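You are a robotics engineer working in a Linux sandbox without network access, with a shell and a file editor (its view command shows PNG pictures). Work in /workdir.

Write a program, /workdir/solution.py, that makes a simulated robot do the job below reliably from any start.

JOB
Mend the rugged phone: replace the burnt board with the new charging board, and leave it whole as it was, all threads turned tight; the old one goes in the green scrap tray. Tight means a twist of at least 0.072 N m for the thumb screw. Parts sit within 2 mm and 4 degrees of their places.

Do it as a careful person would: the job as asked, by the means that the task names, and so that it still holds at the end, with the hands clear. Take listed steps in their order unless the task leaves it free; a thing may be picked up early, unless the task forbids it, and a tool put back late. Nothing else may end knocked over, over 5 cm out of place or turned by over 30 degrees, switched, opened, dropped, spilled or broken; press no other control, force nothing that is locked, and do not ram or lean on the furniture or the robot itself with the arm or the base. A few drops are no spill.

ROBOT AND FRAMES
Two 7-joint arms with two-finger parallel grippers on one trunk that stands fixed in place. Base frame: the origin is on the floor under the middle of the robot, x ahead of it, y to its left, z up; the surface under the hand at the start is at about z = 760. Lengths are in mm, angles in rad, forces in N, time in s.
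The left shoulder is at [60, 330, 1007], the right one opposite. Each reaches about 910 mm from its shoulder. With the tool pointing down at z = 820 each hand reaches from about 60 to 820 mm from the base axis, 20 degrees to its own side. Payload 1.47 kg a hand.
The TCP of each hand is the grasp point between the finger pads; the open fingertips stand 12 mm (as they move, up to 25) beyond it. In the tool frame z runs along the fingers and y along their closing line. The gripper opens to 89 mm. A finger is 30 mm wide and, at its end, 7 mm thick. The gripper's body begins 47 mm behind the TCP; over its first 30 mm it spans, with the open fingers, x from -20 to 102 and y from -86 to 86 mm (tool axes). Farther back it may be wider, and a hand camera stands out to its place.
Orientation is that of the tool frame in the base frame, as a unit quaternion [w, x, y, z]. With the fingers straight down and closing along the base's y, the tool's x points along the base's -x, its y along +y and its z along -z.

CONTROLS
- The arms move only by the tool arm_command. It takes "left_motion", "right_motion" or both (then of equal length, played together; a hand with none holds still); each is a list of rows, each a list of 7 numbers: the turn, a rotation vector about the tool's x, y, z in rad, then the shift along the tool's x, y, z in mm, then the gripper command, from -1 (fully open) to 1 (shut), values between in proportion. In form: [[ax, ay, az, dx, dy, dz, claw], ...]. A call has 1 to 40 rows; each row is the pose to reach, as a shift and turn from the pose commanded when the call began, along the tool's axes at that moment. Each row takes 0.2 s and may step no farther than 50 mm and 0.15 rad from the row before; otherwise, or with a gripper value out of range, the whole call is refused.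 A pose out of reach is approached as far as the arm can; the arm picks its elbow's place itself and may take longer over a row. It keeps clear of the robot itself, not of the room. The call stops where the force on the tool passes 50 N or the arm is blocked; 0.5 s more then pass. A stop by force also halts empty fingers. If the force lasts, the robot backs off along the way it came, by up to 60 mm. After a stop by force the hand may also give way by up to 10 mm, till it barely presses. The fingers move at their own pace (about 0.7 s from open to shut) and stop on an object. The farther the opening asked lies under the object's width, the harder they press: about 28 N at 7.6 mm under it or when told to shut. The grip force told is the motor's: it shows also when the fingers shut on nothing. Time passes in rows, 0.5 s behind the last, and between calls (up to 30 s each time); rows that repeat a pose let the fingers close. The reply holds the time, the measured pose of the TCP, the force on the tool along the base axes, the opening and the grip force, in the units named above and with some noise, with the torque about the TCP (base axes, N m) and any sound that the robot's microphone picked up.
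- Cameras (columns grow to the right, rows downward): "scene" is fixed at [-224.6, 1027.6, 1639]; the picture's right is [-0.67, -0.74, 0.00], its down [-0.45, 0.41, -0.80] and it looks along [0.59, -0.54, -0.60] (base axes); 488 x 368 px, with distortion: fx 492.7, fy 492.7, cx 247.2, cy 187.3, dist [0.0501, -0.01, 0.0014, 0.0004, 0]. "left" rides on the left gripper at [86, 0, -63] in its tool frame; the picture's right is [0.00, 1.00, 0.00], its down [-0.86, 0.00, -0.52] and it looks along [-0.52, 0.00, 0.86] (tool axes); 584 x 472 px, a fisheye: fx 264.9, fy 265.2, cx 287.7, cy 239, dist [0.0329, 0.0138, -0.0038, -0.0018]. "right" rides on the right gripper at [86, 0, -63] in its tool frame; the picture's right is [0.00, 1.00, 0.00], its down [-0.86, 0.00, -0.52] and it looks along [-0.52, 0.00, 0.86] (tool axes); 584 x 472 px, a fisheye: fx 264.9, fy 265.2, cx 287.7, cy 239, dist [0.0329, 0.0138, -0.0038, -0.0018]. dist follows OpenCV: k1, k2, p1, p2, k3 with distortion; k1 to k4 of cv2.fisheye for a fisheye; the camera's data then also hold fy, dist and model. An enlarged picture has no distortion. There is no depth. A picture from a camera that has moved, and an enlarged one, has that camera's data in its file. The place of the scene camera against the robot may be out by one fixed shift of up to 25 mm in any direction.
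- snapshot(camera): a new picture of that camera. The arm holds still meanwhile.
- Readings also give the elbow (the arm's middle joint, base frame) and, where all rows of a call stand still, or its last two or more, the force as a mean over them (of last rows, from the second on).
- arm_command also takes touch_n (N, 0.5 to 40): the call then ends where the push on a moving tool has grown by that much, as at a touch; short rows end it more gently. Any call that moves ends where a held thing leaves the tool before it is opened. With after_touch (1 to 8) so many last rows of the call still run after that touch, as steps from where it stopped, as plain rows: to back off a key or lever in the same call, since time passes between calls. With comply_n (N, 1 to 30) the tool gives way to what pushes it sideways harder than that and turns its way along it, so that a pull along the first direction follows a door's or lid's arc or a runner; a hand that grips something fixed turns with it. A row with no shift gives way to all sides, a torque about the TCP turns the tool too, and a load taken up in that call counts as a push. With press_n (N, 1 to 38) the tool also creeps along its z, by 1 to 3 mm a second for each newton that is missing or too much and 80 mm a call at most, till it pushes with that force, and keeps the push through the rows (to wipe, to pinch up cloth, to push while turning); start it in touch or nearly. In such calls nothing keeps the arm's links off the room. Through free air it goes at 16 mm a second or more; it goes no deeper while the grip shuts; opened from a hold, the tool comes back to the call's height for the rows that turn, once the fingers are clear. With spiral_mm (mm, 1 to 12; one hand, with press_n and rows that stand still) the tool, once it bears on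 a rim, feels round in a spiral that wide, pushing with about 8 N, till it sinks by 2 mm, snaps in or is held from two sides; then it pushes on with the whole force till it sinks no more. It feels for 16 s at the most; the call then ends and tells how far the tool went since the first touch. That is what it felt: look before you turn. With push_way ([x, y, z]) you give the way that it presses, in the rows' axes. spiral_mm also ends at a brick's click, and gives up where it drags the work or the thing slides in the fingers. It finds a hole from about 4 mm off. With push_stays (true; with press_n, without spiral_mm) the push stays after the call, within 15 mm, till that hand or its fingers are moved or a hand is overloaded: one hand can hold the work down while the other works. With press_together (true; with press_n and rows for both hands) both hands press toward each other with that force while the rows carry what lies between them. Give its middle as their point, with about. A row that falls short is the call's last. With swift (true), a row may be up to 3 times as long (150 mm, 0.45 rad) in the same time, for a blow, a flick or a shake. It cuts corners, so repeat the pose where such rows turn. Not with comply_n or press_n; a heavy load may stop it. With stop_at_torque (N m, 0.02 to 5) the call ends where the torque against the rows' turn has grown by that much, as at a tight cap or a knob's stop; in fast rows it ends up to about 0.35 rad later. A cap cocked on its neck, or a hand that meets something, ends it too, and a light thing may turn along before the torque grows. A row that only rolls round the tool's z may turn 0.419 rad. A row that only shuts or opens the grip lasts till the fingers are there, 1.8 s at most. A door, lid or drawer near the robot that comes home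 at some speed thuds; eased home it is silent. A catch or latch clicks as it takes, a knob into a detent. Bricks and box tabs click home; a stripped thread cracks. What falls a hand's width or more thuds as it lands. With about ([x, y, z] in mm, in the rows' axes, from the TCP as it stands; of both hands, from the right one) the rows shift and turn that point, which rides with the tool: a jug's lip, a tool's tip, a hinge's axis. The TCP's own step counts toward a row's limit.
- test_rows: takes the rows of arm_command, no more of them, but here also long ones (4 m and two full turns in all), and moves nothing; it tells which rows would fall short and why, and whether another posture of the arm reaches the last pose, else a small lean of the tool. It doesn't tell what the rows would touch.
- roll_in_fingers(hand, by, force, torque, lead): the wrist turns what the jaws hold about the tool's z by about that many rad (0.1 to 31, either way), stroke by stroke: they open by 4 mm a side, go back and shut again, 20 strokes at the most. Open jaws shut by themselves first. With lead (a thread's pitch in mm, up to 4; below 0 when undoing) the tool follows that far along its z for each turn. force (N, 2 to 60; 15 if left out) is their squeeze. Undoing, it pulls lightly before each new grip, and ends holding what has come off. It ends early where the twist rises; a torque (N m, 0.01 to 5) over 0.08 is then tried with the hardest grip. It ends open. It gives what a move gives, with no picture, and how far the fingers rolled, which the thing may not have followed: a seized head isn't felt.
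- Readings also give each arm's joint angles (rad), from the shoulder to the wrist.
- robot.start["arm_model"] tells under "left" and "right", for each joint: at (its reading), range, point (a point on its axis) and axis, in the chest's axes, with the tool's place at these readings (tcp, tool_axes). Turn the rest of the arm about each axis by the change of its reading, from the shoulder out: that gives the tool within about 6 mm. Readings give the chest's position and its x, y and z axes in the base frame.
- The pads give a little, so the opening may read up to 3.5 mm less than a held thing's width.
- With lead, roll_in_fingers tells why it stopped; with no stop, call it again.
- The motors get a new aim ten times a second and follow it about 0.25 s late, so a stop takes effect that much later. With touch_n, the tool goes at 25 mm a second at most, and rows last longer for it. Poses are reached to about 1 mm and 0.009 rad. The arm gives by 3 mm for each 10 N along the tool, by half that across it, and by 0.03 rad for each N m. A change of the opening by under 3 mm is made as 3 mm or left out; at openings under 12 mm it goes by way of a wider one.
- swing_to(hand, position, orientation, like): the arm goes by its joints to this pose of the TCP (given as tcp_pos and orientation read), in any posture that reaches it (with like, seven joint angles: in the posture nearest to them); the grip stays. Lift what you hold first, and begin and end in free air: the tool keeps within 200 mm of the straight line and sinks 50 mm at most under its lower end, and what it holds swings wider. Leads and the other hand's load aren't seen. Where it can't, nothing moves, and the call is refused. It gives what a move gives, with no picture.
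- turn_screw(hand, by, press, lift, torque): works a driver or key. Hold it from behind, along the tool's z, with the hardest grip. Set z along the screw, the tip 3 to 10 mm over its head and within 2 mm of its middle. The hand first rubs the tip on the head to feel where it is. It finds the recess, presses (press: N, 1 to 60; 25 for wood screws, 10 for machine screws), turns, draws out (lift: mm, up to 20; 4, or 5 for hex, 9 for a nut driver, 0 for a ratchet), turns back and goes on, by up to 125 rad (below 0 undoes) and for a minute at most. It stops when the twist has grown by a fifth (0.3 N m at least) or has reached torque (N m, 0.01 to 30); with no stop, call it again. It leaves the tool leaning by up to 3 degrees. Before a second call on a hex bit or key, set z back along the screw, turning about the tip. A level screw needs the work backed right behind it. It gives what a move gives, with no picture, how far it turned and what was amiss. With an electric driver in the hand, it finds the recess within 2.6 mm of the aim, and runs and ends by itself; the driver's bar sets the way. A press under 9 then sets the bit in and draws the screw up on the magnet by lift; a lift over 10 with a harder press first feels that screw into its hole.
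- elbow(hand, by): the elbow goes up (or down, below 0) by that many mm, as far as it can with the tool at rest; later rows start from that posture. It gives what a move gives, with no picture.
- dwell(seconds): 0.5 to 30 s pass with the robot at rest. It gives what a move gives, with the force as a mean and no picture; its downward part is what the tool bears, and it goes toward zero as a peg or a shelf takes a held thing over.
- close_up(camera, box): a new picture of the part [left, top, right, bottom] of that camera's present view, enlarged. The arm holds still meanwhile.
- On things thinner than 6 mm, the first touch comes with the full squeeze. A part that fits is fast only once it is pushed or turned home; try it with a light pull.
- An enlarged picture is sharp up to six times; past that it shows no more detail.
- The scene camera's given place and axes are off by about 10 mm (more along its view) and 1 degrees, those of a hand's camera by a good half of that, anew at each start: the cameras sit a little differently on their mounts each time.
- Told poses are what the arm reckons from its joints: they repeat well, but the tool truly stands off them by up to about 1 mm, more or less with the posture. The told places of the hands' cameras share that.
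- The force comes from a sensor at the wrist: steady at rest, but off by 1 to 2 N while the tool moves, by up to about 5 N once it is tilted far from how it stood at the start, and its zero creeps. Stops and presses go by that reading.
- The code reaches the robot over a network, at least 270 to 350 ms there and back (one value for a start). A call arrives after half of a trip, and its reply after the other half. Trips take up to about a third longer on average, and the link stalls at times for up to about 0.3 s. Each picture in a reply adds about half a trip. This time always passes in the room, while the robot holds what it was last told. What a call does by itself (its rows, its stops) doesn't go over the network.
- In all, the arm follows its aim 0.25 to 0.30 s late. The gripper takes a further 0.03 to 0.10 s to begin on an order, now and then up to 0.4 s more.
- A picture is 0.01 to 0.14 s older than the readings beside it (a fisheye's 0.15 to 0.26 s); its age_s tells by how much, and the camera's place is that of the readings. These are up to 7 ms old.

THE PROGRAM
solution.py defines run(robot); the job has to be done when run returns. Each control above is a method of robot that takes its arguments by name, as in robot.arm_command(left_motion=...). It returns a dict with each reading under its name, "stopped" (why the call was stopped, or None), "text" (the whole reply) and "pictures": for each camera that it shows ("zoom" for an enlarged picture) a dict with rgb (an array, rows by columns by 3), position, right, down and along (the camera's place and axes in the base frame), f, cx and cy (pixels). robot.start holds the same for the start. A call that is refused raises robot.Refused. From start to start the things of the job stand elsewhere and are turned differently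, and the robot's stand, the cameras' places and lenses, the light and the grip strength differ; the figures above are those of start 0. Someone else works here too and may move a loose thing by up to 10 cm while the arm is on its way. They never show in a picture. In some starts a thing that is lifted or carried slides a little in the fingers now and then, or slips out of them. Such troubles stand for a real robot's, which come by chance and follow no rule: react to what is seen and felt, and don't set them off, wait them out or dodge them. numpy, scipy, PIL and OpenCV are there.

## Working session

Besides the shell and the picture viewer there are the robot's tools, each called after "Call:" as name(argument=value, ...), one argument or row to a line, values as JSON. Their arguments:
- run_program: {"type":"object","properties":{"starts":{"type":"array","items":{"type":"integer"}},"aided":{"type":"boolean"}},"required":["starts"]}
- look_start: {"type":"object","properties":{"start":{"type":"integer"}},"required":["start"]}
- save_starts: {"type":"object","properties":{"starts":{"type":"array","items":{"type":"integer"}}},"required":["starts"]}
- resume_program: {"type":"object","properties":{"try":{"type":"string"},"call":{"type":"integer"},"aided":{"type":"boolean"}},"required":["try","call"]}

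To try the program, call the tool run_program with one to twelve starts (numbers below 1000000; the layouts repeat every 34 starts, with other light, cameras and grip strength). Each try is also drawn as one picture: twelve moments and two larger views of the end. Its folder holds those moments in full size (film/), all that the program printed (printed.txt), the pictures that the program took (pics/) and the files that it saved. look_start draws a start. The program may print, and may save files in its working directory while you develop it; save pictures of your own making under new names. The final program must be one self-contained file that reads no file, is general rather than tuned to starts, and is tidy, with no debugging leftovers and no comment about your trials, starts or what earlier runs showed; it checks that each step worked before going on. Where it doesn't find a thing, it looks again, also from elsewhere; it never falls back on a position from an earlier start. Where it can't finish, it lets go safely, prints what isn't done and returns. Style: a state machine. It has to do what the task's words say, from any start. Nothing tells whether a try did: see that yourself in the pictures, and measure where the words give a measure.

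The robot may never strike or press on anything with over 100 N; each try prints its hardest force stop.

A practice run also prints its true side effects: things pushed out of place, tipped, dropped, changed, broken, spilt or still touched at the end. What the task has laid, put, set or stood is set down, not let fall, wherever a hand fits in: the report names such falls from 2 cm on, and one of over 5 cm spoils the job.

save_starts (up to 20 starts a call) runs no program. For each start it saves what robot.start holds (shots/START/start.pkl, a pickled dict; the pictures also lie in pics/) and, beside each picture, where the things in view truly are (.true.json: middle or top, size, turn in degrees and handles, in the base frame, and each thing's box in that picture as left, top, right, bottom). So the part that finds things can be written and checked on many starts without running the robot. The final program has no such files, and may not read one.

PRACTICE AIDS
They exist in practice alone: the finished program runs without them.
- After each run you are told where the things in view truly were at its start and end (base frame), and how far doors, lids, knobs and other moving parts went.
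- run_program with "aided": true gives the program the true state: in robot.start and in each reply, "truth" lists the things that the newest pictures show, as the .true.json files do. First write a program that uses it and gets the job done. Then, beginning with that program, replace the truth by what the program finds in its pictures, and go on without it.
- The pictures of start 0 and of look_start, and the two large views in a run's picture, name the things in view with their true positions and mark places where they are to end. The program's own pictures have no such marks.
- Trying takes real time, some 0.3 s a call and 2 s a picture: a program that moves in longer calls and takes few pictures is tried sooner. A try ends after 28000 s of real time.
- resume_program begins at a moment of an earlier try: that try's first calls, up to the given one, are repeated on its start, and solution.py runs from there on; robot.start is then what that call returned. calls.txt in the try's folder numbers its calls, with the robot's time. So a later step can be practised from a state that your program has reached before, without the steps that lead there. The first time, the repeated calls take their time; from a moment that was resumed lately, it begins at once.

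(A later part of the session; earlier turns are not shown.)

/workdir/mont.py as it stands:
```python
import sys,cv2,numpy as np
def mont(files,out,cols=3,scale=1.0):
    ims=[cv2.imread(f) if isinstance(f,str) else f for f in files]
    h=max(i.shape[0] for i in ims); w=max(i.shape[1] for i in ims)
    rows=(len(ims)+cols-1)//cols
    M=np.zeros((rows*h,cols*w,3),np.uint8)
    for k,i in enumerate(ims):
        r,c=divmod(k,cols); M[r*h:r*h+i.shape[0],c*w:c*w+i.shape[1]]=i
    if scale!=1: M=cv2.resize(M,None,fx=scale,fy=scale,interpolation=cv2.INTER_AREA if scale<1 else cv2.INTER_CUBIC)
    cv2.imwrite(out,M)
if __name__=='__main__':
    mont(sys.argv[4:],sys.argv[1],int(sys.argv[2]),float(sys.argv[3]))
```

```bash
cd /workdir && cat src/50_bench.py
```

```text
# ---------------------------------------------------------------- the bench

TRAY_RIM, TRAY_FLOOR = TABLE + 24.0, TABLE + 4.0
TRAY_SIZE, TRAY_ROOM = np.array([65.0, 50.0]), np.array([58.0, 43.0])     # half its length and width, outside and in


def gaps(pose, half, point):
    """How far a point lies outside a rectangle, along each of its sides."""
    return np.abs(pose.inv()(point)[:2]) - half


def find_tray(view, around, reach):
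    """The scrap tray's pose at the height of its rim, long side along x, or None."""
    plan = view.plan(Pose((*around[:2], TRAY_RIM)), reach + 85, reach + 85, 2.0)
    r, g, b = np.moveaxis(cv2.GaussianBlur(plan.rgb, (0, 0), 1) + 3, 2, 0)
    green = plan.seen & (g > r) & (g > b) & (r + b < 1.58 * g) & (b > 0.42 * g)
    green = ndimage.binary_opening(ndimage.binary_fill_holes(ndimage.binary_closing(green)), iterations=3)
    labels, count = ndimage.label(green)
    for label in range(1, count + 1):
        cells = np.argwhere(labels == label)[:, ::-1].astype(np.float32)
        middle, (a, b), angle = cv2.minAreaRect(cells)
        if 105 < 2 * max(a, b) < 155 and 78 < 2 * min(a, b) < 120 and len(cells) > 0.6 * a * b:
            return Pose(plan.point(middle)[0], rot("z", np.radians(angle + (0 if a > b else 90))))
    return None


class Bench:
    """A map of the table top. A place counts as bare where it looks the same from different viewpoints."""

    STEP = 4.0

    def __init__(self, views, phone, boxes):
        """`boxes` are the things known to stand there, as (pose of the top, half sizes)."""
        plans = [view.plan(Pose((phone.p[0], -270, TABLE)), 280, 560, self.STEP) for view in views]
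        self.points = plans[0].points
        seen = [plan.seen & self.in_sight(view, boxes) for view, plan in zip(views, plans)]
        shades = [np.log(cv2.GaussianBlur(plan.rgb, (0, 0), 0.7) + 25) for plan in plans]
        unlike = np.full(seen[0].shape, -1.0)
        for a, b in combinations(range(len(views)), 2):
            both = seen[a] & seen[b]
            weight = both.astype(np.float32)
            difference = (shades[a] - shades[b]) * weight[..., None]
            difference -= cv2.GaussianBlur(difference, (0, 0), 6) / (cv2.GaussianBlur(weight, (0, 0), 6)[..., None] + 1e-6)
            unlike = np.where(both, np.maximum(unlike, np.abs(difference).max(2)), unlike)
        on_table = self.points[..., 0] > self.front_edge(shades, seen, phone)
        labels, _ = ndimage.label(ndimage.binary_opening(unlike > 0.16) & on_table, np.ones((3, 3)))
        self.raised = (labels > 0) & (np.bincount(labels.ravel())[labels] > 24)
        solid = ndimage.binary_fill_holes(ndimage.binary_closing(self.raised, iterations=3))
        self.bare = on_table & (unlike >= 0) & ~solid
        slopes = [np.linalg.norm(np.gradient(shade, axis=(0, 1)), axis=(0, 3)) * known for shade, known in zip(shades, seen)]
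        self.plain = np.sum(slopes, axis=0) < 0.15 * np.sum(seen, axis=0)
        self.refusals = 0

    def in_sight(self, view, boxes):
        points = self.points.reshape(-1, 3)
        clear = ~view.hidden(points, 4) & (np.linalg.norm(points - view.camera.p, axis=1) < 1.9 * (view.camera.p[2] - TABLE))
        for pose, (x, y) in boxes:
            clear &= ~view.behind(pose, [[-x - 6, -y - 6, -50], [x + 6, y + 6, 0]], points)
        return clear.reshape(self.points.shape[:2])

    def front_edge(self, shades, seen, phone):
        """The x of the table's front edge: the strongest long line between the robot and the phone."""
        steps = np.concatenate([np.linalg.norm(np.gradient(shade, axis=1), axis=2)[known.any(1)]
                                * known[known.any(1)] for shade, known in zip(shades, seen)])
        xs = self.points[0, :, 0]
        return xs[np.argmax(np.where(xs < phone.p[0] - 50, np.percentile(steps, 55, axis=0), 0))]

    def covered(self, pose, half):
        """The cells under a rectangle."""
        return (np.abs(pose.level_frame().inv()(self.points)[..., :2]) < half).all(2)

    def rule_out(self, point):
        """Marks a place where a part could not be set down."""
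        self.refusals += 1
        self.bare &= ~self.covered(Pose(point), (30, 30))

    def spots(self, half, yaw, taken):
        """The bare places for a rectangle, and how good each is. Plain ones are best: a pattern may hide a hem."""
        free = self.bare.copy()
        for pose, size in taken:
            free &= ~self.covered(pose, size)
        span = int(np.hypot(*half) / self.STEP) + 1
        cells = np.dstack(np.meshgrid(*[self.STEP * np.arange(-span, span + 1)] * 2))
        shape = (np.abs(cells @ rot("z", yaw)[:2, :2]) <= half).all(2).astype(np.uint8)
        fits, plain = (cv2.erode(mask.astype(np.uint8), shape, borderValue=0) > 0 for mask in (free, self.plain))
        room = ndimage.distance_transform_edt(fits) * self.STEP
        return self.points[fits], (8 * np.minimum(room, 20) + 400 * plain)[fits]

    def crosses_clutter(self, start, end, radius, known):
        """Whether something of unknown height stands within a radius of a straight path."""
        clutter = self.raised.copy()
        for pose, size in known:
            clutter &= ~self.covered(pose, np.add(size, 45))
        path = np.linspace(start[:2], end[:2], 25)
        return bool((np.linalg.norm(self.points[clutter][:, None, :2] - path, axis=2) < radius).any())
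```

```bash
cd /workdir && sed -n 1,350p src/60_job.py
```

```text
# ---------------------------------------------------------------- the job

class State(Enum):
    SURVEY = "finding the phone, the new board and the scrap tray"
    CALIBRATE = "calibrating the hand cameras"
    FETCH_BOARD = "fetching the new board"
    SCREWS_OUT = "taking out the thumb screws"
    SHELL_OFF = "taking off the back shell"
    BATTERY_OUT = "taking out the battery"
    SPEAKER_OUT = "taking out the speaker"
    SCRAP_BOARD = "putting the burnt board in the scrap tray"
    BOARD_IN = "fitting the new board"
    SPEAKER_IN = "fitting the speaker"
    BATTERY_IN = "fitting the battery"
    SHELL_ON = "fitting the back shell"
    SCREWS_IN = "starting the thumb screws"
    TIGHTEN = "tightening the thumb screws"
    DONE = "done"


OUTLOOKS = ((640, -550, 1100), (640, -360, 1100), (640, -170, 1100), (620, 20, 1100))
DETOURS = ((0, 0, 0), (-50, 60, 0), (20, -50, -30), (-20, 110, 30))
FROM_ABOVE = pointing_down(np.pi, 0.44)
NUDGES = ((0, 0), (0, 0), (0.7, 0), (-0.7, 0), (0, 0.7), (0, -0.7), (0, 0), (0.7, 0.7), (-0.7, -0.7), (0.7, -0.7),
          (-0.7, 0.7), (1.4, 0), (-1.4, 0))
TIGHT = 0.12    # N m, well over the 0.072 asked for


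class Repair:
    """The state machine. Each state is a method that returns the next state or raises a setback."""

    ATTEMPTS = 10

    def __init__(self, robot):
        self.robot = robot
        self.left, self.right = Hand(robot, "left"), Hand(robot, "right")
        self.phone = Part("phone", PHONE_PATTERN, 0.9, (105, 56), 35.0)
        self.shell = Part("back shell", SHELL_PATTERN, 1.5, (86, 38), 14.0, (0, 0, 0), 12.0,
                          level_grip(0, -2.7, 16, 30), repeat=8.0)
        self.battery = Part("battery", BATTERY_PATTERN, 1.0, (34, 27), 9.0, (4.1, 0, -2.5), 9.0,
                            level_grip(-3, 6.7, 54, 64), two_way=True)
        self.speaker = Part("speaker", SPEAKER_PATTERN, 0.5, (30, 27), 12.0, (56, 0, -2.1), 6.0,
                            level_grip(0, 4.8, 54, 64), rest=Pose((0, 0, 8.8), rot("y", 0.21)), two_way=True)
        self.old_board = Part("burnt board", OLD_BOARD_PATTERN, 0.6, (12, 24), 6.0, (56, 0, -8.2), 2.5)
        self.new_board = Part("new board", NEW_BOARD_PATTERN, 0.6, (12, 24), 6.0, (56, 0, -8.2), 2.5)
        self.screws = (Screw("upper thumb screw", POSTS[0]), Screw("lower thumb screw", POSTS[1]))
        self.parts = (self.shell, self.battery, self.speaker, self.old_board, self.new_board, *self.screws)
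        self.tray = self.spare_tray = self.bench = None
        self.overviews, self.sightings = [], []
        self.scrapper = self.right                  # the hand that takes the burnt board to the tray
        self.phone_measured = False
        self.surveys = 0

    def run(self, state=State.SURVEY):
        setbacks = Counter()
        while state is not State.DONE:
            try:
                state = self.step(state)
            except (Setback, self.robot.Refused) as trouble:
                print(f"While {state.value}: {trouble}")
                setbacks[state] += 1
                if setbacks[state] == self.ATTEMPTS:
                    break
                state = getattr(trouble, "back_to", None) or state
        self.withdraw()
        left_over = [later.value for later in list(State)[list(State).index(state):-1]]
        print("Not done: " + "; ".join(left_over) if left_over else "The phone is mended.")

    def step(self, state):
        for hand in (self.left, self.right):
            if hand.load:
                self.park(hand)
        return getattr(self, state.name.lower())()

    def withdraw(self):
        """Sets down whatever is held, if need be right where it is, and takes both hands clear."""
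        for hand in (self.left, self.right):
            for action in (self.park, self.let_down, Hand.retire):
                try:
                    if bool(hand.load) != (action is Hand.retire):
                        action(hand)
                except (Setback, self.robot.Refused) as trouble:
                    print(f"While withdrawing: {trouble}")

    # ------------------------------------------------------------ states

    def survey(self):
        """Looks over the bench from a row of outlooks, which is another one each time."""
        hand = self.right
        self.left.retire()
        hand.retire()
        self.overviews, self.sightings, self.tray = [], [], None
        hand.opening, hand.mount = 12.0, Pose()
        detour, self.surveys = DETOURS[self.surveys % len(DETOURS)], self.surveys + 1
        for outlook in np.add(OUTLOOKS, detour):
            hand.travel(hand.looking_from(outlook, FROM_ABOVE), CLEAR)
            view = hand.snapshot()
            self.overviews.append(view)
            guess = search(view, SHELL_PATTERN, Pose((*outlook[:2], PHONE_TOP)), 260, ALL_ROUND, 3.0)[0][1]
            self.sight_shell(hand, guess, self.sightings)
            self.tray = find_tray(view, outlook, 330) or self.tray
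        if not self.sightings or not self.tray:
            raise Setback("the phone or the scrap tray is not in sight")
        self.shell.pose = self.sightings[-1][1].at_height(PHONE_TOP).level_frame()
        return State.CALIBRATE

    def calibrate(self):
        self.calibrate_right()
        self.phone.pose = self.shell.pose
        self.map_bench()
        self.calibrate_left()
        return State.FETCH_BOARD

    def fetch_board(self):
        """The spare tray is beyond the right hand's reach, so the left one brings the board over."""
        board = self.new_board
        board.grip = BOARD_END_GRIPS[0]
        self.right.retire()
        self.locate(self.left, board)
        self.spare_tray = self.spare_tray or board.pose @ Pose((36, 0, 0))
        if not (board.lies_on_table() and self.right_reaches(board.pose, board.grip)):
            self.take(self.left, board)
            self.park(self.left)
        self.left.retire()
        return State.SCREWS_OUT

    def screws_out(self):
        for screw in self.screws:
            if screw.fast:
                self.unscrew(screw)
                self.park(self.right)
            self.locate(self.right, screw)
        return State.SHELL_OFF

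    def shell_off(self):
        self.take_out(self.shell)
        return State.BATTERY_OUT

    def battery_out(self):
        self.take_out(self.battery)
        return State.SPEAKER_OUT

    def speaker_out(self):
        self.take_out(self.speaker)
        return State.SCRAP_BOARD

    def scrap_board(self):
        board, hand = self.old_board, self.scrapper
        board.pose = board.pose or self.phone.pose @ board.seat
        board.grip = self.board_grip()
        (self.right if hand is self.left else self.left).retire()
        self.locate(hand, board)
        if not self.in_tray(board):
            self.take(hand, board)
            self.set_down(hand, self.carry_to_tray(hand))
            self.locate(hand, board)
            if not self.in_tray(board):
                raise Setback("the burnt board does not lie in the tray")
        self.left.retire()
        return State.BOARD_IN

    def board_in(self):
        board, needed = self.new_board, self.board_grip()
        if not self.right_reaches(board.pose, needed, 8):
            board.grip = BOARD_END_GRIPS[0]
            if not self.right_reaches(board.pose, board.grip, 8):
                raise Setback("the new board lies beyond the right hand's reach", State.FETCH_BOARD)
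            self.locate(self.right, board)
            self.take(self.right, board)
            board.grip = needed
            self.park(self.right)
        board.grip = needed
        self.put_in(board)
        return State.SPEAKER_IN

    def speaker_in(self):
        self.put_in(self.speaker)
        return State.BATTERY_IN

    def battery_in(self):
        self.put_in(self.battery)
        return State.SHELL_ON

    def shell_on(self):
        self.put_in(self.shell)
        return State.SCREWS_IN

    def screws_in(self):
        hand = self.right
        for screw in self.screws:
            if not screw.fast:
                self.measure_closed_phone()
                self.locate(hand, screw)
                self.take(hand, screw)
                self.start_screw(screw)
                screw.fast, screw.undone = True, THREAD
        return State.TIGHTEN

    def tighten(self):
        hand = self.right
        for screw in self.screws:
            if screw.tight:
                continue
            self.straddle(screw)
            while screw.undone > 5 and not self.stroke(screw, screw.undone - 4, stop_at_torque=0.07):
                pass
            hand.roll(hand.roll_left(-1), regrip=AROUND_HEAD)
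            screw.tight = any(self.holds_torque(screw) for _ in range(4))
            self.leave_screw()
            if not screw.tight:
                screw.undone = THREAD
                raise Setback(f"the {screw.name} does not come tight")
        return State.DONE

    # ------------------------------------------------------------ getting ready

    def calibrate_right(self):
        """Works out how the right camera truly sits, from the views of the shell so far and two close ones."""
        hand, shell, sightings = self.right, self.shell, list(self.sightings)
        hand.mount, shell.pose, _ = solve_mount(sightings, SHELL_PATTERN, shell.pose, LEVEL)
        inward = np.append(hand.shoulder[:2] - shell.pose.p[:2], 0)
        over = shell.pose.p + 20 * inward / np.linalg.norm(inward) + 85 * UP
        hand.opening = OPEN
        for yaw in (-1.9, -0.4):
            hand.travel(Pose(over, pointing_down(yaw)), CLEAR)
            if not self.sight_shell(hand, shell.pose, sightings):
                raise Setback("the phone is not where it was seen", State.SURVEY)
        hand.mount, shell.pose, miss = solve_mount(sightings, SHELL_PATTERN, shell.pose, LEVEL)
        if miss > 0.45:
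            raise Setback("the views of the phone do not agree", State.SURVEY)
        hand.retire()

    def map_bench(self):
        views = [View(view.picture, self.right.mount, view.tool, view.width) for view in self.overviews]
        self.tray = find_tray(views[-1], self.tray.p, 40) or self.tray
        self.bench = Bench(views, self.phone.pose, [(self.phone.pose, self.phone.size), (self.tray, TRAY_SIZE)])
        found = [search(view, SPARE_PATTERN, Pose(view.camera.p + (100, 130, 0)).at_height(TABLE + 17), 300,
                        ALL_ROUND, 2.0)[0] for view in views[-2:]]
        self.new_board.pose = max(found, key=lambda match: match[0])[1]

    def calibrate_left(self):
        """Works out how the left camera truly sits, from one view of the shell."""
        hand, shell, sightings = self.left, self.shell, []
        for lean in np.radians(np.arange(0, 70, 5)):
            axes = pointing_down(np.pi + hand.bearing(shell.pose.p) + 0.35, lean)
            outlook = hand.looking_from(shell.pose.p - 280 * (axes @ hand.eye.R[:, 2]), axes)
            if hand.reaches(outlook, 15):
                break
        hand.go(Pose((380, 120, 1000), outlook.R), outlook)
        if not self.sight_shell(hand, shell.pose, sightings):
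            raise Setback("the left camera does not see the phone", State.SURVEY)
        hand.mount = solve_mount(sightings, SHELL_PATTERN, shell.pose, FIXED)[0]

    # ------------------------------------------------------------ screws

    def unscrew(self, screw):
        """Turns a screw out of its thread and lifts it."""
        hand = self.right
        self.straddle(screw)
        if screw.undone >= THREAD:
            self.unbind(screw)
        while screw.undone < THREAD - 3.5:
            self.stroke(screw, -THREAD)
        for _ in range(3):
            hand.grip(AROUND_HEAD)
            idle = hand.weigh()
            self.stroke(screw, -THREAD)
            if not hand.is_held_down(idle, 2.5):
                screw.fast = False
                hand.load, hand.held_by, hand.hold = screw, screw.grip, screw.grip.pose.inv()
                return hand.rise(8, pace=3)
        self.leave_screw()
        raise Setback(f"the {screw.name} is still in its thread")

    def unbind(self, screw):
        """Frees a screw that has dropped back into its thread, or that is too stiff for the usual grip."""
        hand = self.right
        self.stroke(screw, 3.5)
        hand.read(self.robot.roll_in_fingers(hand=hand.side, by=-1.5, force=60, torque=2 * TIGHT))
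        screw.undone = 0.0

    def start_screw(self, screw):
        """Sets the held screw on its post, here and there round the middle, till the thread takes it."""
        hand, seat = self.right, self.phone.pose @ screw.seat
        self.carry(hand, seat)
        idle = hand.weigh()
        for nudge in NUDGES:
            if not any(nudge):
                self.remeasure_hold(hand)
            high = self.lower_onto(seat @ Pose((*nudge, 0)))
            if high < -3:
                break
            if high < 2 and hand.is_held_down(idle, 1.7):
                return self.release(hand, seat)
        hand.rise(25, pace=4)
        raise Setback(f"the {screw.name} does not take its thread")

    def screw_grip(self, screw):
        """Where the TCP belongs on a screw that is in the phone."""
        sunk = LEAD * np.clip(THREAD - screw.undone, 0, THREAD)
        return (self.phone.pose @ screw.seat @ screw.grip.pose).p - sunk * UP

    def straddle(self, screw):
        hand = self.right
        self.measure_closed_phone()
        hand.opening = AROUND_HEAD
        grip = Pose(self.screw_grip(screw), pointing_down(self.phone.pose.yaw))
        hand.travel(grip.moved(22 * UP), grip.p[2] + 22)
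        if hand.move(grip, pace=4, touch_n=4):
            hand.rise(40)
            raise Setback(f"the fingers met something over the {screw.name}")

    def stroke(self, screw, angle, **options):
        """Winds the wrist back and turns a screw by up to an angle (above 0 does it up); tells if it was stopped."""
        hand, way = self.right, np.sign(angle)
        hand.roll(hand.roll_left(-way), regrip=AROUND_HEAD)
        before = hand.heading(hand.aim, hand.wrist)
        grip = Pose(self.screw_grip(screw), pointing_down(before))
        error = grip.inv() @ hand.aim
        if np.linalg.norm(error.p) > 0.45 or error.angle > 0.008:
            hand.move(grip, pace=5)
        angle = way * min(abs(angle), abs(hand.roll_left(way)))
        stopped = hand.roll(angle, LEAD * angle, regrip=ON_HEAD, **options)
        if abs(hand.width - HEAD) > 2.5:
            self.leave_screw()
            raise Setback(f"the fingers missed the {screw.name}")
        screw.undone -= before - hand.heading(hand.pose, hand.wrist)
        return bool(stopped)

    def holds_torque(self, screw):
        """Does up the screw in the fingers; tells whether it stood the torque while hardly turning."""
        hand = self.right
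        reply = self.robot.roll_in_fingers(hand=hand.side, by=max(screw.undone, 0) / 2 + 6, torque=TIGHT, lead=PITCH)
        stopped, rolled = hand.read(reply) or "", abs(reply["fingers rolled"])
        screw.undone -= rolled
        return "rose to the torque" in stopped and rolled < 1

    def leave_screw(self):
        self.right.grip(AROUND_HEAD)
        self.right.rise(24)

    # ------------------------------------------------------------ the phone's parts

    def take_out(self, part):
        part.pose = part.pose or self.phone.pose @ part.seat
        self.locate(self.right, part)
        if not part.lies_on_table():
            self.follow_phone(part)
            self.take(self.right, part)
            self.park(self.right)
```

```bash
cd /workdir && sed -n 350,690p src/60_job.py; cat src/90_run.py; cat dev.py; cat blib.py; cat xchaos.py
```

```text
            self.park(self.right)

    def follow_phone(self, part):
        """Takes the phone's place from a part that was just seen in it, unless the part only lies on top."""
        implied = part.pose @ part.seat.inv()
        if abs(implied.p[2] - PHONE_TOP) < 3 and implied.tilt < 0.05:
            self.phone.pose = implied.at_height(PHONE_TOP).level_frame()

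    def put_in(self, part):
        if not self.phone_measured:
            self.measure_phone()
        self.locate(self.right, part)
        self.take(self.right, part)
        self.phone_measured = False
        self.insert(part)
        if part is not self.shell:
            self.measure_phone()
        self.locate(self.right, part)
        error = (self.phone.pose @ part.seat).inv() @ part.pose
        if np.linalg.norm(error.p[:2]) > 1.4 or abs(error.p[2]) > 1.0 or error.angle * max(part.size) > 1.5:
            raise Setback(f"the {part.name} does not sit in its place")

    def insert(self, part):
        """Lowers the held part into its place, feeling round for the opening if it lands on a rim."""
        hand, seat = self.right, self.phone.pose @ part.seat
        self.carry(hand, seat)
        for _ in range(3):
            self.remeasure_hold(hand)
            high = self.lower_onto(seat)
            if high > part.leeway:
                high -= hand.feel_round(3, 4)
            if -3 < high < part.leeway:
                return self.release(hand, seat)
            hand.rise(part.entry + 6 - min(high, part.entry), pace=3)
        hand.rise(20, pace=4)
        raise Setback(f"the {part.name} does not go in")

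    def lower_onto(self, seat):
        """Lowers the held part till it touches; tells how far over its seat it then is."""
        hand = self.right
        target = seat @ hand.hold.inv()
        rim = target.moved(hand.load.entry * UP)
        if not hand.move(rim.moved(5.5 * UP), rim.moved(3 * UP), pace=2.5, touch_n=5):
            hand.move(target.moved(-4 * UP), pace=1.2, touch_n=4)
        hand.check_load()
        return hand.pose.p[2] - target.p[2]

    def board_grip(self):
        """The grip whose lean lets the right hand reach the board's place in the phone."""
        usual, other = BOARD_END_GRIPS
        return usual if self.right_reaches(self.phone.pose @ self.new_board.seat, usual, 17) else other

    def measure_closed_phone(self):
        self.locate(self.right, self.shell)
        self.follow_phone(self.shell)

    def measure_phone(self):
        """Measures the open phone by its main board and its two brass posts."""
        hand, phone = self.right, self.phone
        hand.opening = max(hand.opening, 55)
        for back in (0, 120, 220):
            if back:
                hand.go(self.over_phone(back))
                phone.pose = self.hunt(hand, phone, back) or phone.pose
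                phone.pose = phone.pose.at_height(PHONE_TOP).level_frame()
            hand.travel(self.over_phone(0), CLEAR - 10)
            views = [hand.close_up(phone.pose((x, 0, -5)), radius) for x, radius in ((-64, 32), (77, 14))]
            pose, agreement = fit(views, PHONE_PATTERN, phone.pose, LEVEL, (3, 2, 1.2, 0.6))
            if agreement > 0.7:
                phone.pose, self.phone_measured = pose, True
                return
        raise Setback("the phone is not in sight")

    def over_phone(self, extra):
        return self.within_reach(self.right, self.phone.pose @ Pose((20, 0, 68 + extra), pointing_down(0)))

    # ------------------------------------------------------------ the scrap tray

    def in_tray(self, board):
        corners = (self.tray.inv() @ board.pose)(raised(rectangle(-12, 12, -24, 24), 0))
        return (np.abs(corners[:, :2]) < TRAY_ROOM + 7).all() and corners[:, 2].max() < -5

    def carry_to_tray(self, hand):
        """Carries the held board over the tray, which is measured afresh there; gives the pose to lay it down."""
        target = self.place_in_tray(hand)
        for _ in range(3):
            self.carry_to(hand, target)
            self.remeasure_hold(hand)
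            self.look_at_tray(hand)
            before, target = target, self.place_in_tray(hand)
            if np.linalg.norm(target.p - before.p) < 30:
                self.carry_to(hand, target)
                return target
        raise Setback("the scrap tray does not stay in its place")

    def look_at_tray(self, hand):
        for higher, reach in ((0, 30), (70, 130), (110, 200)):
            if higher:
                hand.go(self.within_reach(hand, hand.aim.moved(higher * UP)), pace=30)
            tray = find_tray(hand.snapshot(), self.tray.p, reach)
            if tray:
                self.tray = tray
                return
        raise Setback("the scrap tray is not in sight")

    def place_in_tray(self, hand):
        """A tool pose that lays the held board on the tray's floor with the fingers clear of the walls."""
        half = hand.width / 2
        fingers = np.array([(x, side * (half + out), tip_length(hand.width) - up)
                            for x in (-15, 15) for side in (-1, 1) for out, up in ((11, 0), (15, 24))])
        board = hand.hold(raised(rectangle(-12, 12, -24, 24), -6))
        options = []
        for lean in np.radians(np.arange(0, 41, 4)):
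            for yaw in np.radians(np.arange(90, 271, 10)):
                axes = pointing_down(yaw, lean)
                points = np.vstack([fingers, board]) @ axes.T @ self.tray.R
                low, high = points.min(0), points.max(0)
                spare = TRAY_ROOM - (high - low)[:2] / 2
                inward = (hand.shoulder - self.tray.p) @ self.tray.R
                middle = np.clip(inward[:2], -1, 1) * np.maximum(spare - 14, 0) - (low + high)[:2] / 2
                target = Pose(self.tray((*middle, TRAY_FLOOR - TRAY_RIM - low[2])), axes)
                if spare.min() > 5 and hand.reaches(target.moved(45 * UP), 10):
                    askew = abs(wrap(yaw - np.pi - hand.bearing(target.p)))
                    options.append(((target @ hand.hold).tilt + 0.15 * askew - 0.02 * min(spare.min(), 14), target))
        if not options:
            self.scrapper = self.left if hand is self.right else self.right
            raise Setback(f"the scrap tray is beyond the {hand.side} hand's reach")
        return min(options, key=lambda option: option[0])[1]

    # ------------------------------------------------------------ seeing

    def sight_shell(self, hand, guess, sightings):
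        """Adds a view of the shell, if it is there. To a camera that is not calibrated it may seem higher or lower."""
        view = hand.close_up(guess.p, 95)
        for higher in (0, 10, -10):
            pose = self.shell.match(view, guess.moved(higher * UP), 30, EITHER_WAY)
            if pose and abs(pose.p[2] - PHONE_TOP) < 35 and pose.tilt < 0.08:
                sightings.append((view, pose))
                return True
        return False

    def hunt(self, hand, part, reach, around=None):
        """Looks round a point, or the place where a part was last seen, from where the hand is."""
        x, y, z = part.pose.p if around is None else around
        frame = Pose((x, y, z if part is self.phone else TABLE + part.height + 8))
        others = [other.pose.p for other in self.parts if other is not part and other.pose]
        for guess in part.guesses(hand.close_up(frame.p, reach + part.radius), frame, reach):
            if part.size[0] < 20 and any(np.linalg.norm(guess.p - other) < 15 for other in others):
                continue
            pose = part.recognise(hand.close_up(guess.p, part.radius + 12), guess)
            if pose:
                return pose
        return None

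    def locate(self, hand, part):
        """Takes the hand over a part and measures it. If it is gone, searches from farther and farther off."""
        for back in (0, 110, 210, None):
            if back is None:
                part.pose = self.search_bench(hand, part)
            elif back:
                hand.go(self.backed_off(hand, part, back))
                pose = self.hunt(hand, part, back + 20)
                if not pose:
                    continue
                part.pose = pose
            hand.opening = self.grasp_of(hand, part)[1].opening
            hand.travel(self.backed_off(hand, part, 0), CLEAR - 15)
            view = hand.close_up(part.pose.p, part.radius + 8)
            pose = part.measure(view, part.pose, 8) or self.hunt(hand, part, 45)
            if pose:
                part.pose = pose
                return
        raise Setback(f"the {part.name} is not in sight")

    def search_bench(self, hand, part):
        """Searches for a part with the right hand's camera from each outlook over the bench."""
        self.left.retire()
        for x, y, z in sorted(OUTLOOKS, key=lambda outlook: abs(outlook[1] - part.pose.p[1])):
            self.right.travel(self.right.looking_from(np.array((x, y, z)), FROM_ABOVE), CLEAR)
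            for ahead in (-70, 130):
                pose = self.hunt(self.right, part, 170, (x + ahead, y + (120 if y > 0 else 0), PHONE_TOP))
                if pose:
                    if hand is self.left:
                        self.right.retire()
                    return pose
        raise Setback(f"the {part.name} is nowhere in sight")

    # ------------------------------------------------------------ handling

    def grasp_of(self, hand, part):
        """The tool's pose for taking a part where it lies, and the grip."""
        lying = part.pose
        if lying.tilt < 0.1 or abs(lying.tilt - part.rest.tilt) < 0.1:
            lying = lying.level_frame() @ Pose(R=part.rest.R if lying.tilt > 0.1 else None)
        if hand is self.right:
            return lying @ part.grip.pose, part.grip
        half_turn = Pose(R=rot("z", np.pi if (lying.p - hand.shoulder) @ lying.R[:, 1] < 0 else 0))
        for lean in np.radians(np.arange(27.5, 50, 2.5)):
            grip = board_side_grip(lean, (0, -9, -9, 9)[part.snags % 4])
            grasp = lying @ half_turn @ grip.pose
            if hand.reaches(grasp, 12) and hand.reaches(grasp.moved(55 * UP), 12):
                break
        return grasp, grip

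    def backed_off(self, hand, part, extra):
        """A pose over a part's grasp from which the camera sees it."""
        return self.within_reach(hand, self.grasp_of(hand, part)[0].moved(52 * UP).nudged([0, 0, -extra, 0, 0, 0]))

    def within_reach(self, hand, pose):
        for _ in range(40):
            if hand.reaches(pose):
                break
            pose = pose.moved(0.01 * (hand.shoulder - pose.p) * (1, 1, 0))
        return pose

    def right_reaches(self, pose, grip, spare=25):
        return self.right.reaches((pose @ grip.pose).moved(60 * UP), spare)

    def take(self, hand, part):
        """Takes a part that was just measured and lifts it a little."""
        grasp, grip = self.grasp_of(hand, part)
        hand.go(grasp.moved(36 * UP))
        if not hand.move(grasp.moved(5 * UP), pace=8, touch_n=6):
            hand.sink(5, touch=4, pace=1.5)
        if hand.pose.p[2] > grasp.p[2] + 2.5:
            hand.rise(40)
            part.snags += 1
            if part.snags % 2 == 0:
                self.drag_clear(hand, part)
            raise Setback(f"the fingers met something beside the {part.name}")
        hand.grip(grip.width - 12)
        if abs(hand.width - grip.width) > 2.5:
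            hand.grip(grip.opening)
            hand.rise(40)
            raise Setback(f"the fingers missed the {part.name}")
        hold = hand.pose.inv() @ part.pose
        hand.load, hand.held_by, hand.hold = part, grip, Pose(hold.p * (1, 0, 1), hold.R)
        part.snags = 0
        hand.rise(12, pace=3)

    def drag_clear(self, hand, part):
        """Slides a hemmed-in part off the thing next to it with the shut fingertips."""
        if part in self.screws or np.linalg.norm(part.pose.p - self.phone.pose(part.seat.p)) < 4:
            return
        thing, size = min(self.known_things(part), key=lambda known: gaps(*known, part.pose.p).max())
        axis = np.argmax(gaps(thing, size, part.pose.p))
        way = thing.R[:, axis] * np.sign(thing.inv()(part.pose.p)[axis])
        if thing is self.spare_tray and gaps(thing, size, part.pose.p).max() < 0:
            way = -thing.R[:, 1] * np.sign(thing.R[0, 1])
        elif thing is self.tray and gaps(thing, size, part.pose.p).max() < 0:
            way = -way
        shift = 22 * rot("z", (0, 0, np.pi / 2, -np.pi / 2)[part.snags // 2 % 4]) @ (way * (1, 1, 0))
        axes = self.grasp_of(hand, part)[0].R
        tip = axes @ (-15 * (axes[2, 0] > 0.1), 0, tip_length(0))
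        hand.opening = 0.0
        hand.go(Pose(part.pose.p - tip + 22 * UP, axes))
        if hand.sink(28, touch=3, pace=2):
            hand.drag(shift)
            part.pose = part.pose.moved(shift)
        hand.rise(40)

    def known_things(self, but=None):
        things = [(part.pose, part.room) for part in (self.phone, *self.parts) if part.pose and part is not but]
        return things + [(pose, size) for pose, size in ((self.tray, TRAY_SIZE), (self.spare_tray, (75, 50))) if pose]

    def carry(self, hand, goal):
        self.carry_to(hand, goal @ hand.hold.inv())

    def carry_to(self, hand, target):
        """Carries the held part low over the bench till the tool stands above a target."""
        part = hand.load
        ceiling = PHONE_TOP + (22 if hand is self.left or part in self.screws else 8)
        if self.bench.crosses_clutter(hand.pose.p, target.p, part.radius + 25, self.known_things()):
            ceiling = PHONE_TOP + 45
        height = ceiling + part.height - (target.R @ hand.hold.p)[2]
        hand.travel(target.at_height(height), height, pace=30)

    def remeasure_hold(self, hand):
        """Looks at how the part now sits in the fingers."""
        view = hand.close_up(hand.pose(hand.hold.p), hand.load.radius + 10)
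        pose = hand.load.measure(view, hand.pose @ hand.hold, 10, HELD)
        if pose:
            hand.hold = hand.pose.inv() @ pose

    def parking_place(self, hand, part):
        """A bare place where the part, held as it is, can be set down and taken again.

        The best ones lie close by, at the front of the table, away from the equipment along its back.
        """
        taken, options = self.known_things(part), []
        for yaw in np.radians(np.arange(-180, 180, 22.5)):
            places, merit = self.bench.spots(part.room + 6, yaw, taken)
            goals = Pose(places, rot("z", yaw)) @ part.rest
            tools = (goals @ hand.hold.inv(), goals @ part.grip.pose)
            usable = hand.reaches(tools[0].moved(60 * UP), 12) & self.right_reaches(goals, part.grip)
            usable &= hand.turns_to(tools[0]) & self.right.turns_to(tools[1]) & (places[:, 1] < self.tray.p[1])
            way = sum(np.linalg.norm(places - end, axis=1) for end in (hand.pose.p, self.phone.pose.p))
            merit = merit - 0.5 * way - 1.2 * places[:, 0] - 40 * np.linalg.norm(tools[0].R - hand.pose.R)
            if usable.any():
                best = np.argmax(np.where(usable, merit, -np.inf))
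                options.append((merit[best], Pose(goals.p[best], goals.R)))
        if not options:
            raise Setback(f"there is no bare place for the {part.name}")
        return max(options, key=lambda option: option[0])[1]

    def park(self, hand):
        goal = self.parking_place(hand, hand.load)
        try:
            self.carry(hand, goal)
            self.remeasure_hold(hand)
            self.set_down(hand, goal @ hand.hold.inv(), goal)
        except Setback:
            if hand.load:
                self.bench.rule_out(goal.p)
            raise

    def set_down(self, hand, target, goal=None):
        """Lowers the held part onto the surface at a tool pose and lets go."""
        leeway = 4.5 + self.bench.refusals
        touched = hand.move(target.moved(8 * UP), pace=8, touch_n=4)
        hand.check_load()
        if not (touched or hand.sink(16, touch=3, pace=1.5)) or hand.pose.p[2] > target.p[2] + leeway:
            hand.rise(40)
            raise Setback(f"there is no level footing for the {hand.load.name}")
        self.release(hand, goal or hand.pose @ hand.hold)

    def let_down(self, hand):
        """Lowers the held part onto whatever is under it and lets go."""
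        if not hand.sink(hand.pose.p[2] - TABLE, touch=4, pace=4):
            raise Setback(f"there is nothing under the {hand.load.name}")
        self.release(hand, hand.pose @ hand.hold)

    def release(self, hand, place):
        hand.load.pose, hand.load = place, None
        hand.grip(hand.held_by.opening)
        hand.rise(52, pace=15)
def run(robot):
    Repair(robot).run()


# ================================================================ DEV HARNESS (not part of the final program)
import pickle as _pk, time as _time, traceback as _tb
_LOG = open('log.txt', 'a', buffering=1)
np.set_printoptions(precision=2, suppress=True, linewidth=220)
def log(*a): print(*a, file=_LOG)
def ps(p): return 'None' if p is None else '%s yaw %.2f tilt %.2f' % (p.p, np.degrees(p.yaw), np.degrees(p.tilt))
def six(m): return '%s %s' % (m.p, np.degrees(Rotation.from_matrix(m.R).as_rotvec()))
class Spy:
    def __init__(s, robot):
        s._r = robot; s.start = robot.start; s.Refused = robot.Refused; s.n = N0; s.truth = {}
    def __getattr__(s, name):
        def call(**kw):
            try: rep = getattr(s._r, name)(**kw)
            except s._r.Refused as e:
                log('  REFUSED', name, e); raise
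            s.n += 1
            if s.n > N0 + 1200: raise RuntimeError('too many calls')
            h = kw.get('hand') or kw.get('camera') or ('left' if 'left_motion' in kw else 'right')
            if 'pictures' in rep and rep['pictures'] and name in ('snapshot', 'close_up'):
                pic = list(rep['pictures'].values())[0]
                _pk.dump({'pic': pic, 'hand': h}, open('p%03d.pkl' % s.n, 'wb'))
                log('  #%d %s %s' % (s.n, name, kw.get('box', '')))
            else:
                rows = kw.get(h + '_motion'); opt = {k: v for k, v in kw.items() if not k.endswith('_motion')}
                ex = {k: v for k, v in rep.items() if not k.startswith(('left', 'right', 'chest', 'head')) and k not in ('pictures', 'truth', 'text', 'time_s', 'stopped')}
                log('  #%d t%.0f %s %s%s %s -> %s F%s Mz %.2f w%.1f/%.0f j7 %.2f %s %s' % (s.n, rep['time_s'], h[0], name if not rows else '%dr' % len(rows), np.array(rows[-1]) if rows else '', opt or '',
                    rep[h + '_tcp_pos'], rep.get(h + '_mean force', rep[h + '_ft_force']), rep[h + '_moment'][2], rep[h + '_width'], rep[h + '_finger_force'], rep[h + '_joint angles'][6], (rep['stopped'] or '')[:150].replace('the force on the tool changed by as much as', 'F'), ex or ''))
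                odd = [l for l in rep['text'].split('\n') if not l.startswith(('left', 'right', 'chest', 'head', 'time_s', 'stopped in row', 'truth'))]
                if odd: log('      TEXT', ' | '.join(odd)[:400])
                if rows and len(rows) > 5 and np.linalg.norm(rows[-1][3:6]) > 90 or odd: log('      JOINTS', rep[h + '_joint angles'], rep[h + '_elbow'])
            t = rep.get('truth')
            if t:
                for x in (t['things'] if isinstance(t, dict) else t):
                    if 'centre' in x and any(k in x['name'] for k in ('board', 'speaker', 'battery', 'shell', 'screw', 'phone', 'tray')):
                        key = x['name'] + (str(int(x['centre'][1] // 60)) if 'screw' in x['name'] else '')
                        val = (x['centre'], x.get('yaw'), x.get('tilt'))
                        if s.truth.get(key) != val: s.truth[key] = val; log('      TRUE', x['name'], *val)
            return rep
        return call
def _plain(o):
    if isinstance(o, Pose): return ('POSE', o.p.tolist(), o.R.tolist())
    if isinstance(o, np.ndarray): return ('ARR', o.tolist(), str(o.dtype))
    if isinstance(o, Part): return ('PART', o.name)
    if isinstance(o, (list, tuple)): return ('SEQ', [_plain(x) for x in o])
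    if isinstance(o, (np.floating, np.integer)): return o.item()
    return o
def _dump(job):
    d = {}
    for k, v in vars(job).items():
        if k == 'scrapper': continue
        if isinstance(v, Hand): d[k] = {a: _plain(getattr(v, a)) for a in ('mount', 'eye', 'opening', 'load', 'hold', 'pose', 'width', 'wrist', 'swivel', 'aim', 'readings', 'force', 'at_rest')}; d[k]['lens'] = {a: _plain(b) for a, b in v.lens.items() if a != 'rgb'}
        elif isinstance(v, Part): d[k] = {a: _plain(getattr(v, a)) for a in ('pose', 'spot') if hasattr(v, a)}
        elif k == 'screws': d['SCREWS'] = [{a: _plain(b) for a, b in vars(x).items() if a in ('pose', 'fast', 'tight', 'undone', 'lies')} for x in v]
        elif isinstance(v, Bench): d[k] = {a: _plain(b) for a, b in vars(v).items()}
        elif k in ('tray', 'spare_tray', 'free', 'tight', 'phone_measured'): d[k] = _plain(v)
        elif k == 'undone': d[k] = ('RAW', {a: float(b) for a, b in v.items()})
    return d
def _load(job, d):
    parts = {p.name: p for p in job.parts}
    def back(o):
        if isinstance(o, tuple):
            return {'RAW': lambda: o[1], 'POSE': lambda: Pose(o[1], o[2]), 'ARR': lambda: np.array(o[1], o[2]), 'PART': lambda: parts[o[1]], 'SEQ': lambda: [back(x) for x in o[1]]}[o[0]]()
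        return o
    for k, v in d.items():
        if k == 'SCREWS':
            for x, y in zip(job.screws, v):
                for a, b in y.items(): setattr(x, a, back(b))
            continue
        if k == 'bench': job.bench = Bench.__new__(Bench)
            for a, b in v.items():
                if a == 'lens': b = {x: back(y) for x, y in b.items()}; b['rgb'] = np.zeros((472, 584, 3), np.uint8); setattr(getattr(job, k), a, b)
                else: setattr(getattr(job, k), a, back(b))
        else: setattr(job, k, back(v))
def _fix(job):
    if job.phone.pose: job.old_board.grip = job.new_board.grip = job.board_grip()
    for h in (job.left, job.right):
        if h.load: h.held_by = h.load.grip if h is job.right else board_side_grip(.5)
def _trace(cls, name, show):
    f = getattr(cls, name)
    def g(*a, **k):
        r = f(*a, **k); log('   ', name, show(r, *a, **k)); return r
    setattr(cls, name, g)
_fit = fit
def fit(views, pattern, pose, *a, **k):
    r = _fit(views, pattern, pose, *a, **k); log('      fit', ps(r[0]), '%.2f' % r[1]); return r
_sd = search_discs
def search_discs(*a, **k):
    r = _sd(*a, **k); log('      discs', ' '.join('%.2f %s' % (l, p.p) for l, p in r)); return r
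_sm = solve_mount
def solve_mount(*a):
    r = _sm(*a); log('    mount', six(r[0]), 'pose', ps(r[1]), '%.2f' % r[2]); return r
_print = print
def run(robot):
    spy = Spy(robot)
    if SAVED:
        import zlib, base64
        d = _pk.loads(zlib.decompress(base64.b64decode(SAVED)))
        st = dict(robot.start); st['pictures'] = {}
        for h in ('left', 'right'):
            st['pictures'][h] = dict(rgb=np.zeros((472, 584, 3), np.uint8), position=[0, 0, 0], right=[1, 0, 0], down=[0, 1, 0], along=[0, 0, 1])
            for k, v in (('_orientation', [0, 0, 1, 0]), ('_tcp_pos', [0, 0, 0]), ('_width', 0), ('_ft_force', [0, 0, 0]), ('_moment', [0, 0, 0]), ('_joint angles', [0] * 7)): st.setdefault(h + k, v)
        spy.start = st
    job = Repair(spy)
    if SAVED: _load(job, d); _fix(job)
    step = job.step
    def traced(state):
        log('STATE', state.name, 'after call', spy.n)
        _pk.dump(_dump(job), open('state_%03d_%s.pkl' % (spy.n, state.name), 'wb'))
        if state.name == STOP: return State.DONE
        try: return step(state)
        except Exception as e:
            log('SETBACK', type(e).__name__, e)
            if not isinstance(e, Setback): log(_tb.format_exc())
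            raise
    job.step = traced
    if 'experiment' in globals(): return experiment(job, spy)
    job.run(*([State[FIRST]] if FIRST else []))
from vlib import *
class Rb:
    def __init__(s): s.start=pickle.load(open('shots/0/start.pkl','rb'))
def surveyed(r):
    f=sorted(glob.glob(f'runs/{r}/state_*FETCH*'))[0]; n=int(f.split('state_')[1][:3]); d=pickle.load(open(f,'rb'))
    job=Repair(Rb()); job.right.mount=Pose(*d['right']['mount'][1:]); job.phone.pose=job.shell.pose=Pose(*d['phone']['pose'][1:]); job.tray=Pose(*d['tray'][1:])
    V=[f for f in sorted(glob.glob(f'runs/{r}/p*.pkl'),key=lambda f:int(f.split('/p')[-1][:-4])) if int(f.split('/p')[-1][:-4])<n and b'fisheye' in open(f,'rb').read()][-4:]
    job.overviews=[lv(f,'right',None,12) for f in V]
    job.views=[lv(f,'right',job.right.mount,12) for f in V]
    return job

# forced drops for practising recovery
CHAOS_P, CHAOS_MAX, CHAOS_SCREWS = 0.4, 5, False
_rng = None; _drops = [0]
_carry_to = Repair.carry_to
def _chaos_carry(self, hand, target):
    global _rng
    if _rng is None: _rng = np.random.default_rng(int(abs(self.phone.pose.p[0] * 1000)) % 100000)
    part = hand.load
    far = np.linalg.norm(target.p[:2] - hand.pose.p[:2]) > 40
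    if not far or _drops[0] >= CHAOS_MAX or (part in self.screws) != CHAOS_SCREWS or _rng.random() > CHAOS_P: return _carry_to(self, hand, target)
    send = hand.send
    def cut(steps, **options):
        hand.send = send
        k = int(len(steps) * _rng.random() ** 1.5) + 1
        claw = float(np.clip(1 - 2 * hand.opening / OPEN, -1, 1)); loose = float(1 - 2 * (hand.held_by.width + 4) / OPEN)
        rows = [[*map(float, s), claw if i < k else loose] for i, s in enumerate(list(steps[:k + 2]) + [steps[min(k + 1, len(steps) - 1)]] * 2)]
        _drops[0] += 1
        log('CHAOS drop', part.name, 'row', k, 'of', len(steps))
        hand.read(hand.robot.arm_command(**{hand.side + '_motion': rows}))
        send([np.zeros(6)])
        return 'the held thing left the tool'
    hand.send = cut
    try: return _carry_to(self, hand, target)
    finally: hand.send = send
Repair.carry_to = _chaos_carry
```

```bash
cd /workdir && cat vlib.py t33.py ed.py build.py; ls runs/029_start109 | head -30; ls runs/029_start114/ | grep -v '^p[0-9]' | head -40
```

```text
import numpy as np, cv2, pickle, glob, sys, time
from scipy.spatial.transform import Rotation
from scipy.optimize import least_squares
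from scipy import ndimage
from mont import mont
for f in sorted(glob.glob('/workdir/src/[0-8]*.py')): exec(compile(open(f).read(),f,'exec'))
def load(f): return pickle.load(open(f,'rb'))['pic']
def grid(plan,every=10):
    im=np.ascontiguousarray(np.clip(plan.rgb,0,255).astype(np.uint8)[...,::-1]); ov=im.copy()
    hx,hy=plan.middle*plan.step
    for x in range(-int(hx//every)*every,int(hx)+1,every):
        c=int(round(x/plan.step+plan.middle[0])); cv2.line(ov,(c,0),(c,im.shape[0]),(255,255,0),1); cv2.putText(im,str(x),(c+2,12),0,.4,(0,255,255),1)
    for y in range(-int(hy//every)*every,int(hy)+1,every):
        c=int(round(y/plan.step+plan.middle[1])); cv2.line(ov,(0,c),(im.shape[1],c),(255,255,0),1); cv2.putText(im,str(y),(2,c-2),0,.4,(0,255,255),1)
    return cv2.addWeighted(im,.7,ov,.3,0)
np.set_printoptions(precision=2,suppress=True,linewidth=160)
def Rq(q): return Rotation.from_quat([q[1],q[2],q[3],q[0]]).as_matrix()
NOM=Pose((86,0,-63),np.column_stack([[0,1,0],[-.8549,0,-.5188],[-.5188,0,.8549]]))
def lv(f,h=None,mount=None,w=88.8):
    v=View(load(f),mount,None,w); v.tool=v.told@NOM.inv(); return v
def ps(p): return '%s yaw %.2f tilt %.2f'%(p.p,np.degrees(p.yaw),np.degrees(p.tilt))
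def six(m): return '%s %s'%(m.p,np.degrees(Rotation.from_matrix(m.R).as_rotvec()))
def overlay(v,pat,pose):
    im=np.ascontiguousarray(np.clip(v.rgb,0,255).astype(np.uint8)[...,::-1])
    e=Edges(v,pat,pose,0.6); ok=np.zeros(len(pat.points),bool); ok[np.where(e.used)[0]]=np.abs(e.misses(pose))<np.maximum(.3,.8/e.scale)
    for p,vis,o in zip(v.project(pose(pat.points)),e.visible,ok):
        cv2.circle(im,(int(p[0]),int(p[1])),1,(0,255,0) if o else (0,0,255) if vis else (255,128,0),-1)
    return im
import re
def mounts(run):
    d=pickle.load(open(sorted(glob.glob(f'runs/{run}/state_*.pkl'))[-1],'rb'))
    return {h:(Pose(*d[h]['mount'][1:]),Pose(*d[h]['eye'][1:])) for h in('left','right')}
def shots(run):
    """yields (n,state,view,fits,width,grip)"""
    M=mounts(run); L=open(f'runs/{run}/log.txt').read().split('\n'); state=''; w={}; out=[]
    for l in L:
        if l.startswith('STATE'): state=l.split()[1]
        m=re.match(r'\s+#(\d+) t(\d+) (\w) .* w([\d.]+)/(\d+)',l)
        if m: w[m[3]]=(float(m[4]),int(m[5]))
        m=re.match(r'\s+#(\d+) (close_up|snapshot)',l)
        if m: out.append([int(m[1]),state,dict(w),[]])
        m=re.match(r'\s+fit \[(.*?)\] yaw (\S+) tilt (\S+) (\S+)',l)
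        if m and out: out[-1][3].append((Pose.level(*map(float,m[1].split()),np.radians(float(m[2]))),float(m[3]),float(m[4])))
    for n,state,w,fits in out:
        def mk(n=n,w=w):
            d=pickle.load(open(f'runs/{run}/p{n:03d}.pkl','rb')); h=d['hand']
            v=View(d['pic'],M[h][0],None,w.get(h[0],(88,0))[0]); v.tool=v.told@M[h][1].inv(); v.hand=h; return v
        yield n,state,mk,fits,w.get('r',(88,0))
"""offline parking on surveyed runs"""
from vlib import *
class Rb:
    def __init__(s): s.start=pickle.load(open('shots/0/start.pkl','rb'))
ims=[]
for r in sys.argv[1:]:
    d=pickle.load(open(sorted(glob.glob(f'runs/{r}/state_*FETCH*'))[0],'rb'))
    job=Repair(Rb()); job.right.mount=Pose(*d['right']['mount'][1:]); job.phone.pose=job.shell.pose=Pose(*d['phone']['pose'][1:]); job.tray=Pose(*d['tray'][1:])
    V=[f for f in sorted(glob.glob(f'runs/{r}/p*.pkl'),key=lambda f:int(f.split('/p')[-1][:-4])) if b'fisheye' in open(f,'rb').read()][-4:]
    job.overviews=[lv(f,'right',None,12) for f in V]
    lk=[search(v, SHELL_PATTERN, Pose((*v.camera.p[:2], PHONE_TOP)), 260, ALL_ROUND, 3.0)[0] for v in job.overviews] if 'L' in sys.argv[0] else []
    t=time.time(); job.map_bench(); B=job.bench
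    b=job.new_board; b.grip=BOARD_END_GRIPS[0]; job.spare_tray=b.pose@Pose((36,0,0)); p0=b.pose.p
    pl=[lv(f,'right',job.right.mount,12).plan(Pose(B.points[140,70]),280,560,4) for f in V]
    im=np.where((B.points[...,1:2]>-200),pl[2].rgb,pl[0].rgb); im=np.where(B.points[...,1:2]>0,pl[3].rgb,im)[...,::-1].astype(np.uint8).copy()
    im[~B.bare]=im[~B.bare]//3; im[B.raised]=(0,0,200); im=cv2.resize(im,None,fx=1.7,fy=1.7)
    out=[]
    def put(hand,part,grasp):
        hand.hold=grasp.inv()@part.pose; hand.pose=grasp
        try: g=job.parking_place(hand,part)
        except Setback: out.append(part.name[:7]+' NONE'); return
        part.pose=g; c=(pl[0].cell(g(raised(rectangle(-part.size[0],part.size[0],-part.size[1],part.size[1]),0)))*1.7).astype(np.int32)
        cv2.polylines(im,[c],True,(255,255,0),2); out.append('%d,%d/%d'%(g.p[0],g.p[1],np.degrees(g.yaw)))
    put(job.left,b,job.grasp_of(job.left,b)[0])
    for part in (*job.screws,job.shell,job.battery,job.speaker):
        part.pose=job.phone.pose@part.seat; put(job.right,part,part.pose@part.grip.pose)
    if not job.right_reaches(b.pose,job.board_grip(),8):
        g=b.pose@b.grip.pose; b.grip=job.board_grip(); out.append('regrip'); put(job.right,b,g)
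    print(r[-3:],p0[:2].round(),*out,'%.1fs'%(time.time()-t),['%.2f'%l for l,_ in lk] or '')
    ims.append(im[::-1])
mont(ims,'v/a.png',6)
def sub(p,a,b):
    s=open(p).read(); assert s.count(a)==1,(p,a,s.count(a)); open(p,'w').write(s.replace(a,b))
def between(p,a,b,new):
    s=open(p).read(); i=s.index(a); j=s.index(b,i); open(p,'w').write(s[:i]+new+s[j:])
V,M,P,H,B,J=['src/%s.py'%n for n in '10_vision 20_match 30_parts 40_hand 50_bench 60_job'.split()]
"""build.py final | build.py dev [stop=STATE] [from=runs/X/state_N_STATE.pkl] [x=file]"""
import sys,glob,re,zlib,base64
a=dict(x.split('=') for x in sys.argv[2:])
src=''
for f in sorted(glob.glob('/workdir/src/*.py')): src+=('\n\n' if src else '')+open(f).read().strip('\n')+'\n'
if sys.argv[1]=='dev':
    saved,n0,first='',0,None
    if 'from' in a:
        saved=base64.b64encode(zlib.compress(open(a['from'],'rb').read())).decode()
        m=re.search(r'state_(\d+)_(\w+)\.pkl',a['from']); n0=int(m[1]); first=a.get('first',m[2])
    src+=open('/workdir/dev.py').read()+f'\nSAVED={saved!r}\nN0={n0}\nFIRST={first!r}\nSTOP={a.get("stop")!r}\n'
    if 'x' in a: src+=open(a['x']).read()
compile(src,'solution.py','exec')
open('/workdir/solution.py','w').write(src); print(len(src.splitlines()),'lines')
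calls.txt
film
film.png
log.txt
p005.pkl
p007.pkl
p009.pkl
p011.pkl
p013.pkl
p015.pkl
p017.pkl
p019.pkl
p022.pkl
p025.pkl
p031.pkl
p034.pkl
p035.pkl
p036.pkl
pics
printed.txt
solution.py
state_000_SURVEY.pkl
state_019_CALIBRATE.pkl
state_031_FETCH_BOARD.pkl
state_041_FETCH_BOARD.pkl
calls.txt
film
film.png
log.txt
pics
printed.txt
solution.py
state_000_SURVEY.pkl
state_019_CALIBRATE.pkl
state_030_FETCH_BOARD.pkl
state_049_SCREWS_OUT.pkl
state_118_SHELL_OFF.pkl
state_133_BATTERY_OUT.pkl
state_142_BATTERY_OUT.pkl
state_147_SPEAKER_OUT.pkl
state_162_SCRAP_BOARD.pkl
state_184_BOARD_IN.pkl
state_211_SPEAKER_IN.pkl
state_233_BATTERY_IN.pkl
state_240_BATTERY_IN.pkl
state_251_BATTERY_IN.pkl
state_258_BATTERY_IN.pkl
state_269_BATTERY_IN.pkl
state_278_BATTERY_IN.pkl
state_288_BATTERY_IN.pkl
state_311_SHELL_ON.pkl
state_329_SCREWS_IN.pkl
state_361_SCREWS_IN.pkl
state_385_SCREWS_IN.pkl
state_456_SCREWS_IN.pkl
state_468_SCREWS_IN.pkl
state_480_SCREWS_IN.pkl
state_492_SCREWS_IN.pkl
state_504_SCREWS_IN.pkl
state_516_SCREWS_IN.pkl
state_528_SCREWS_IN.pkl
```

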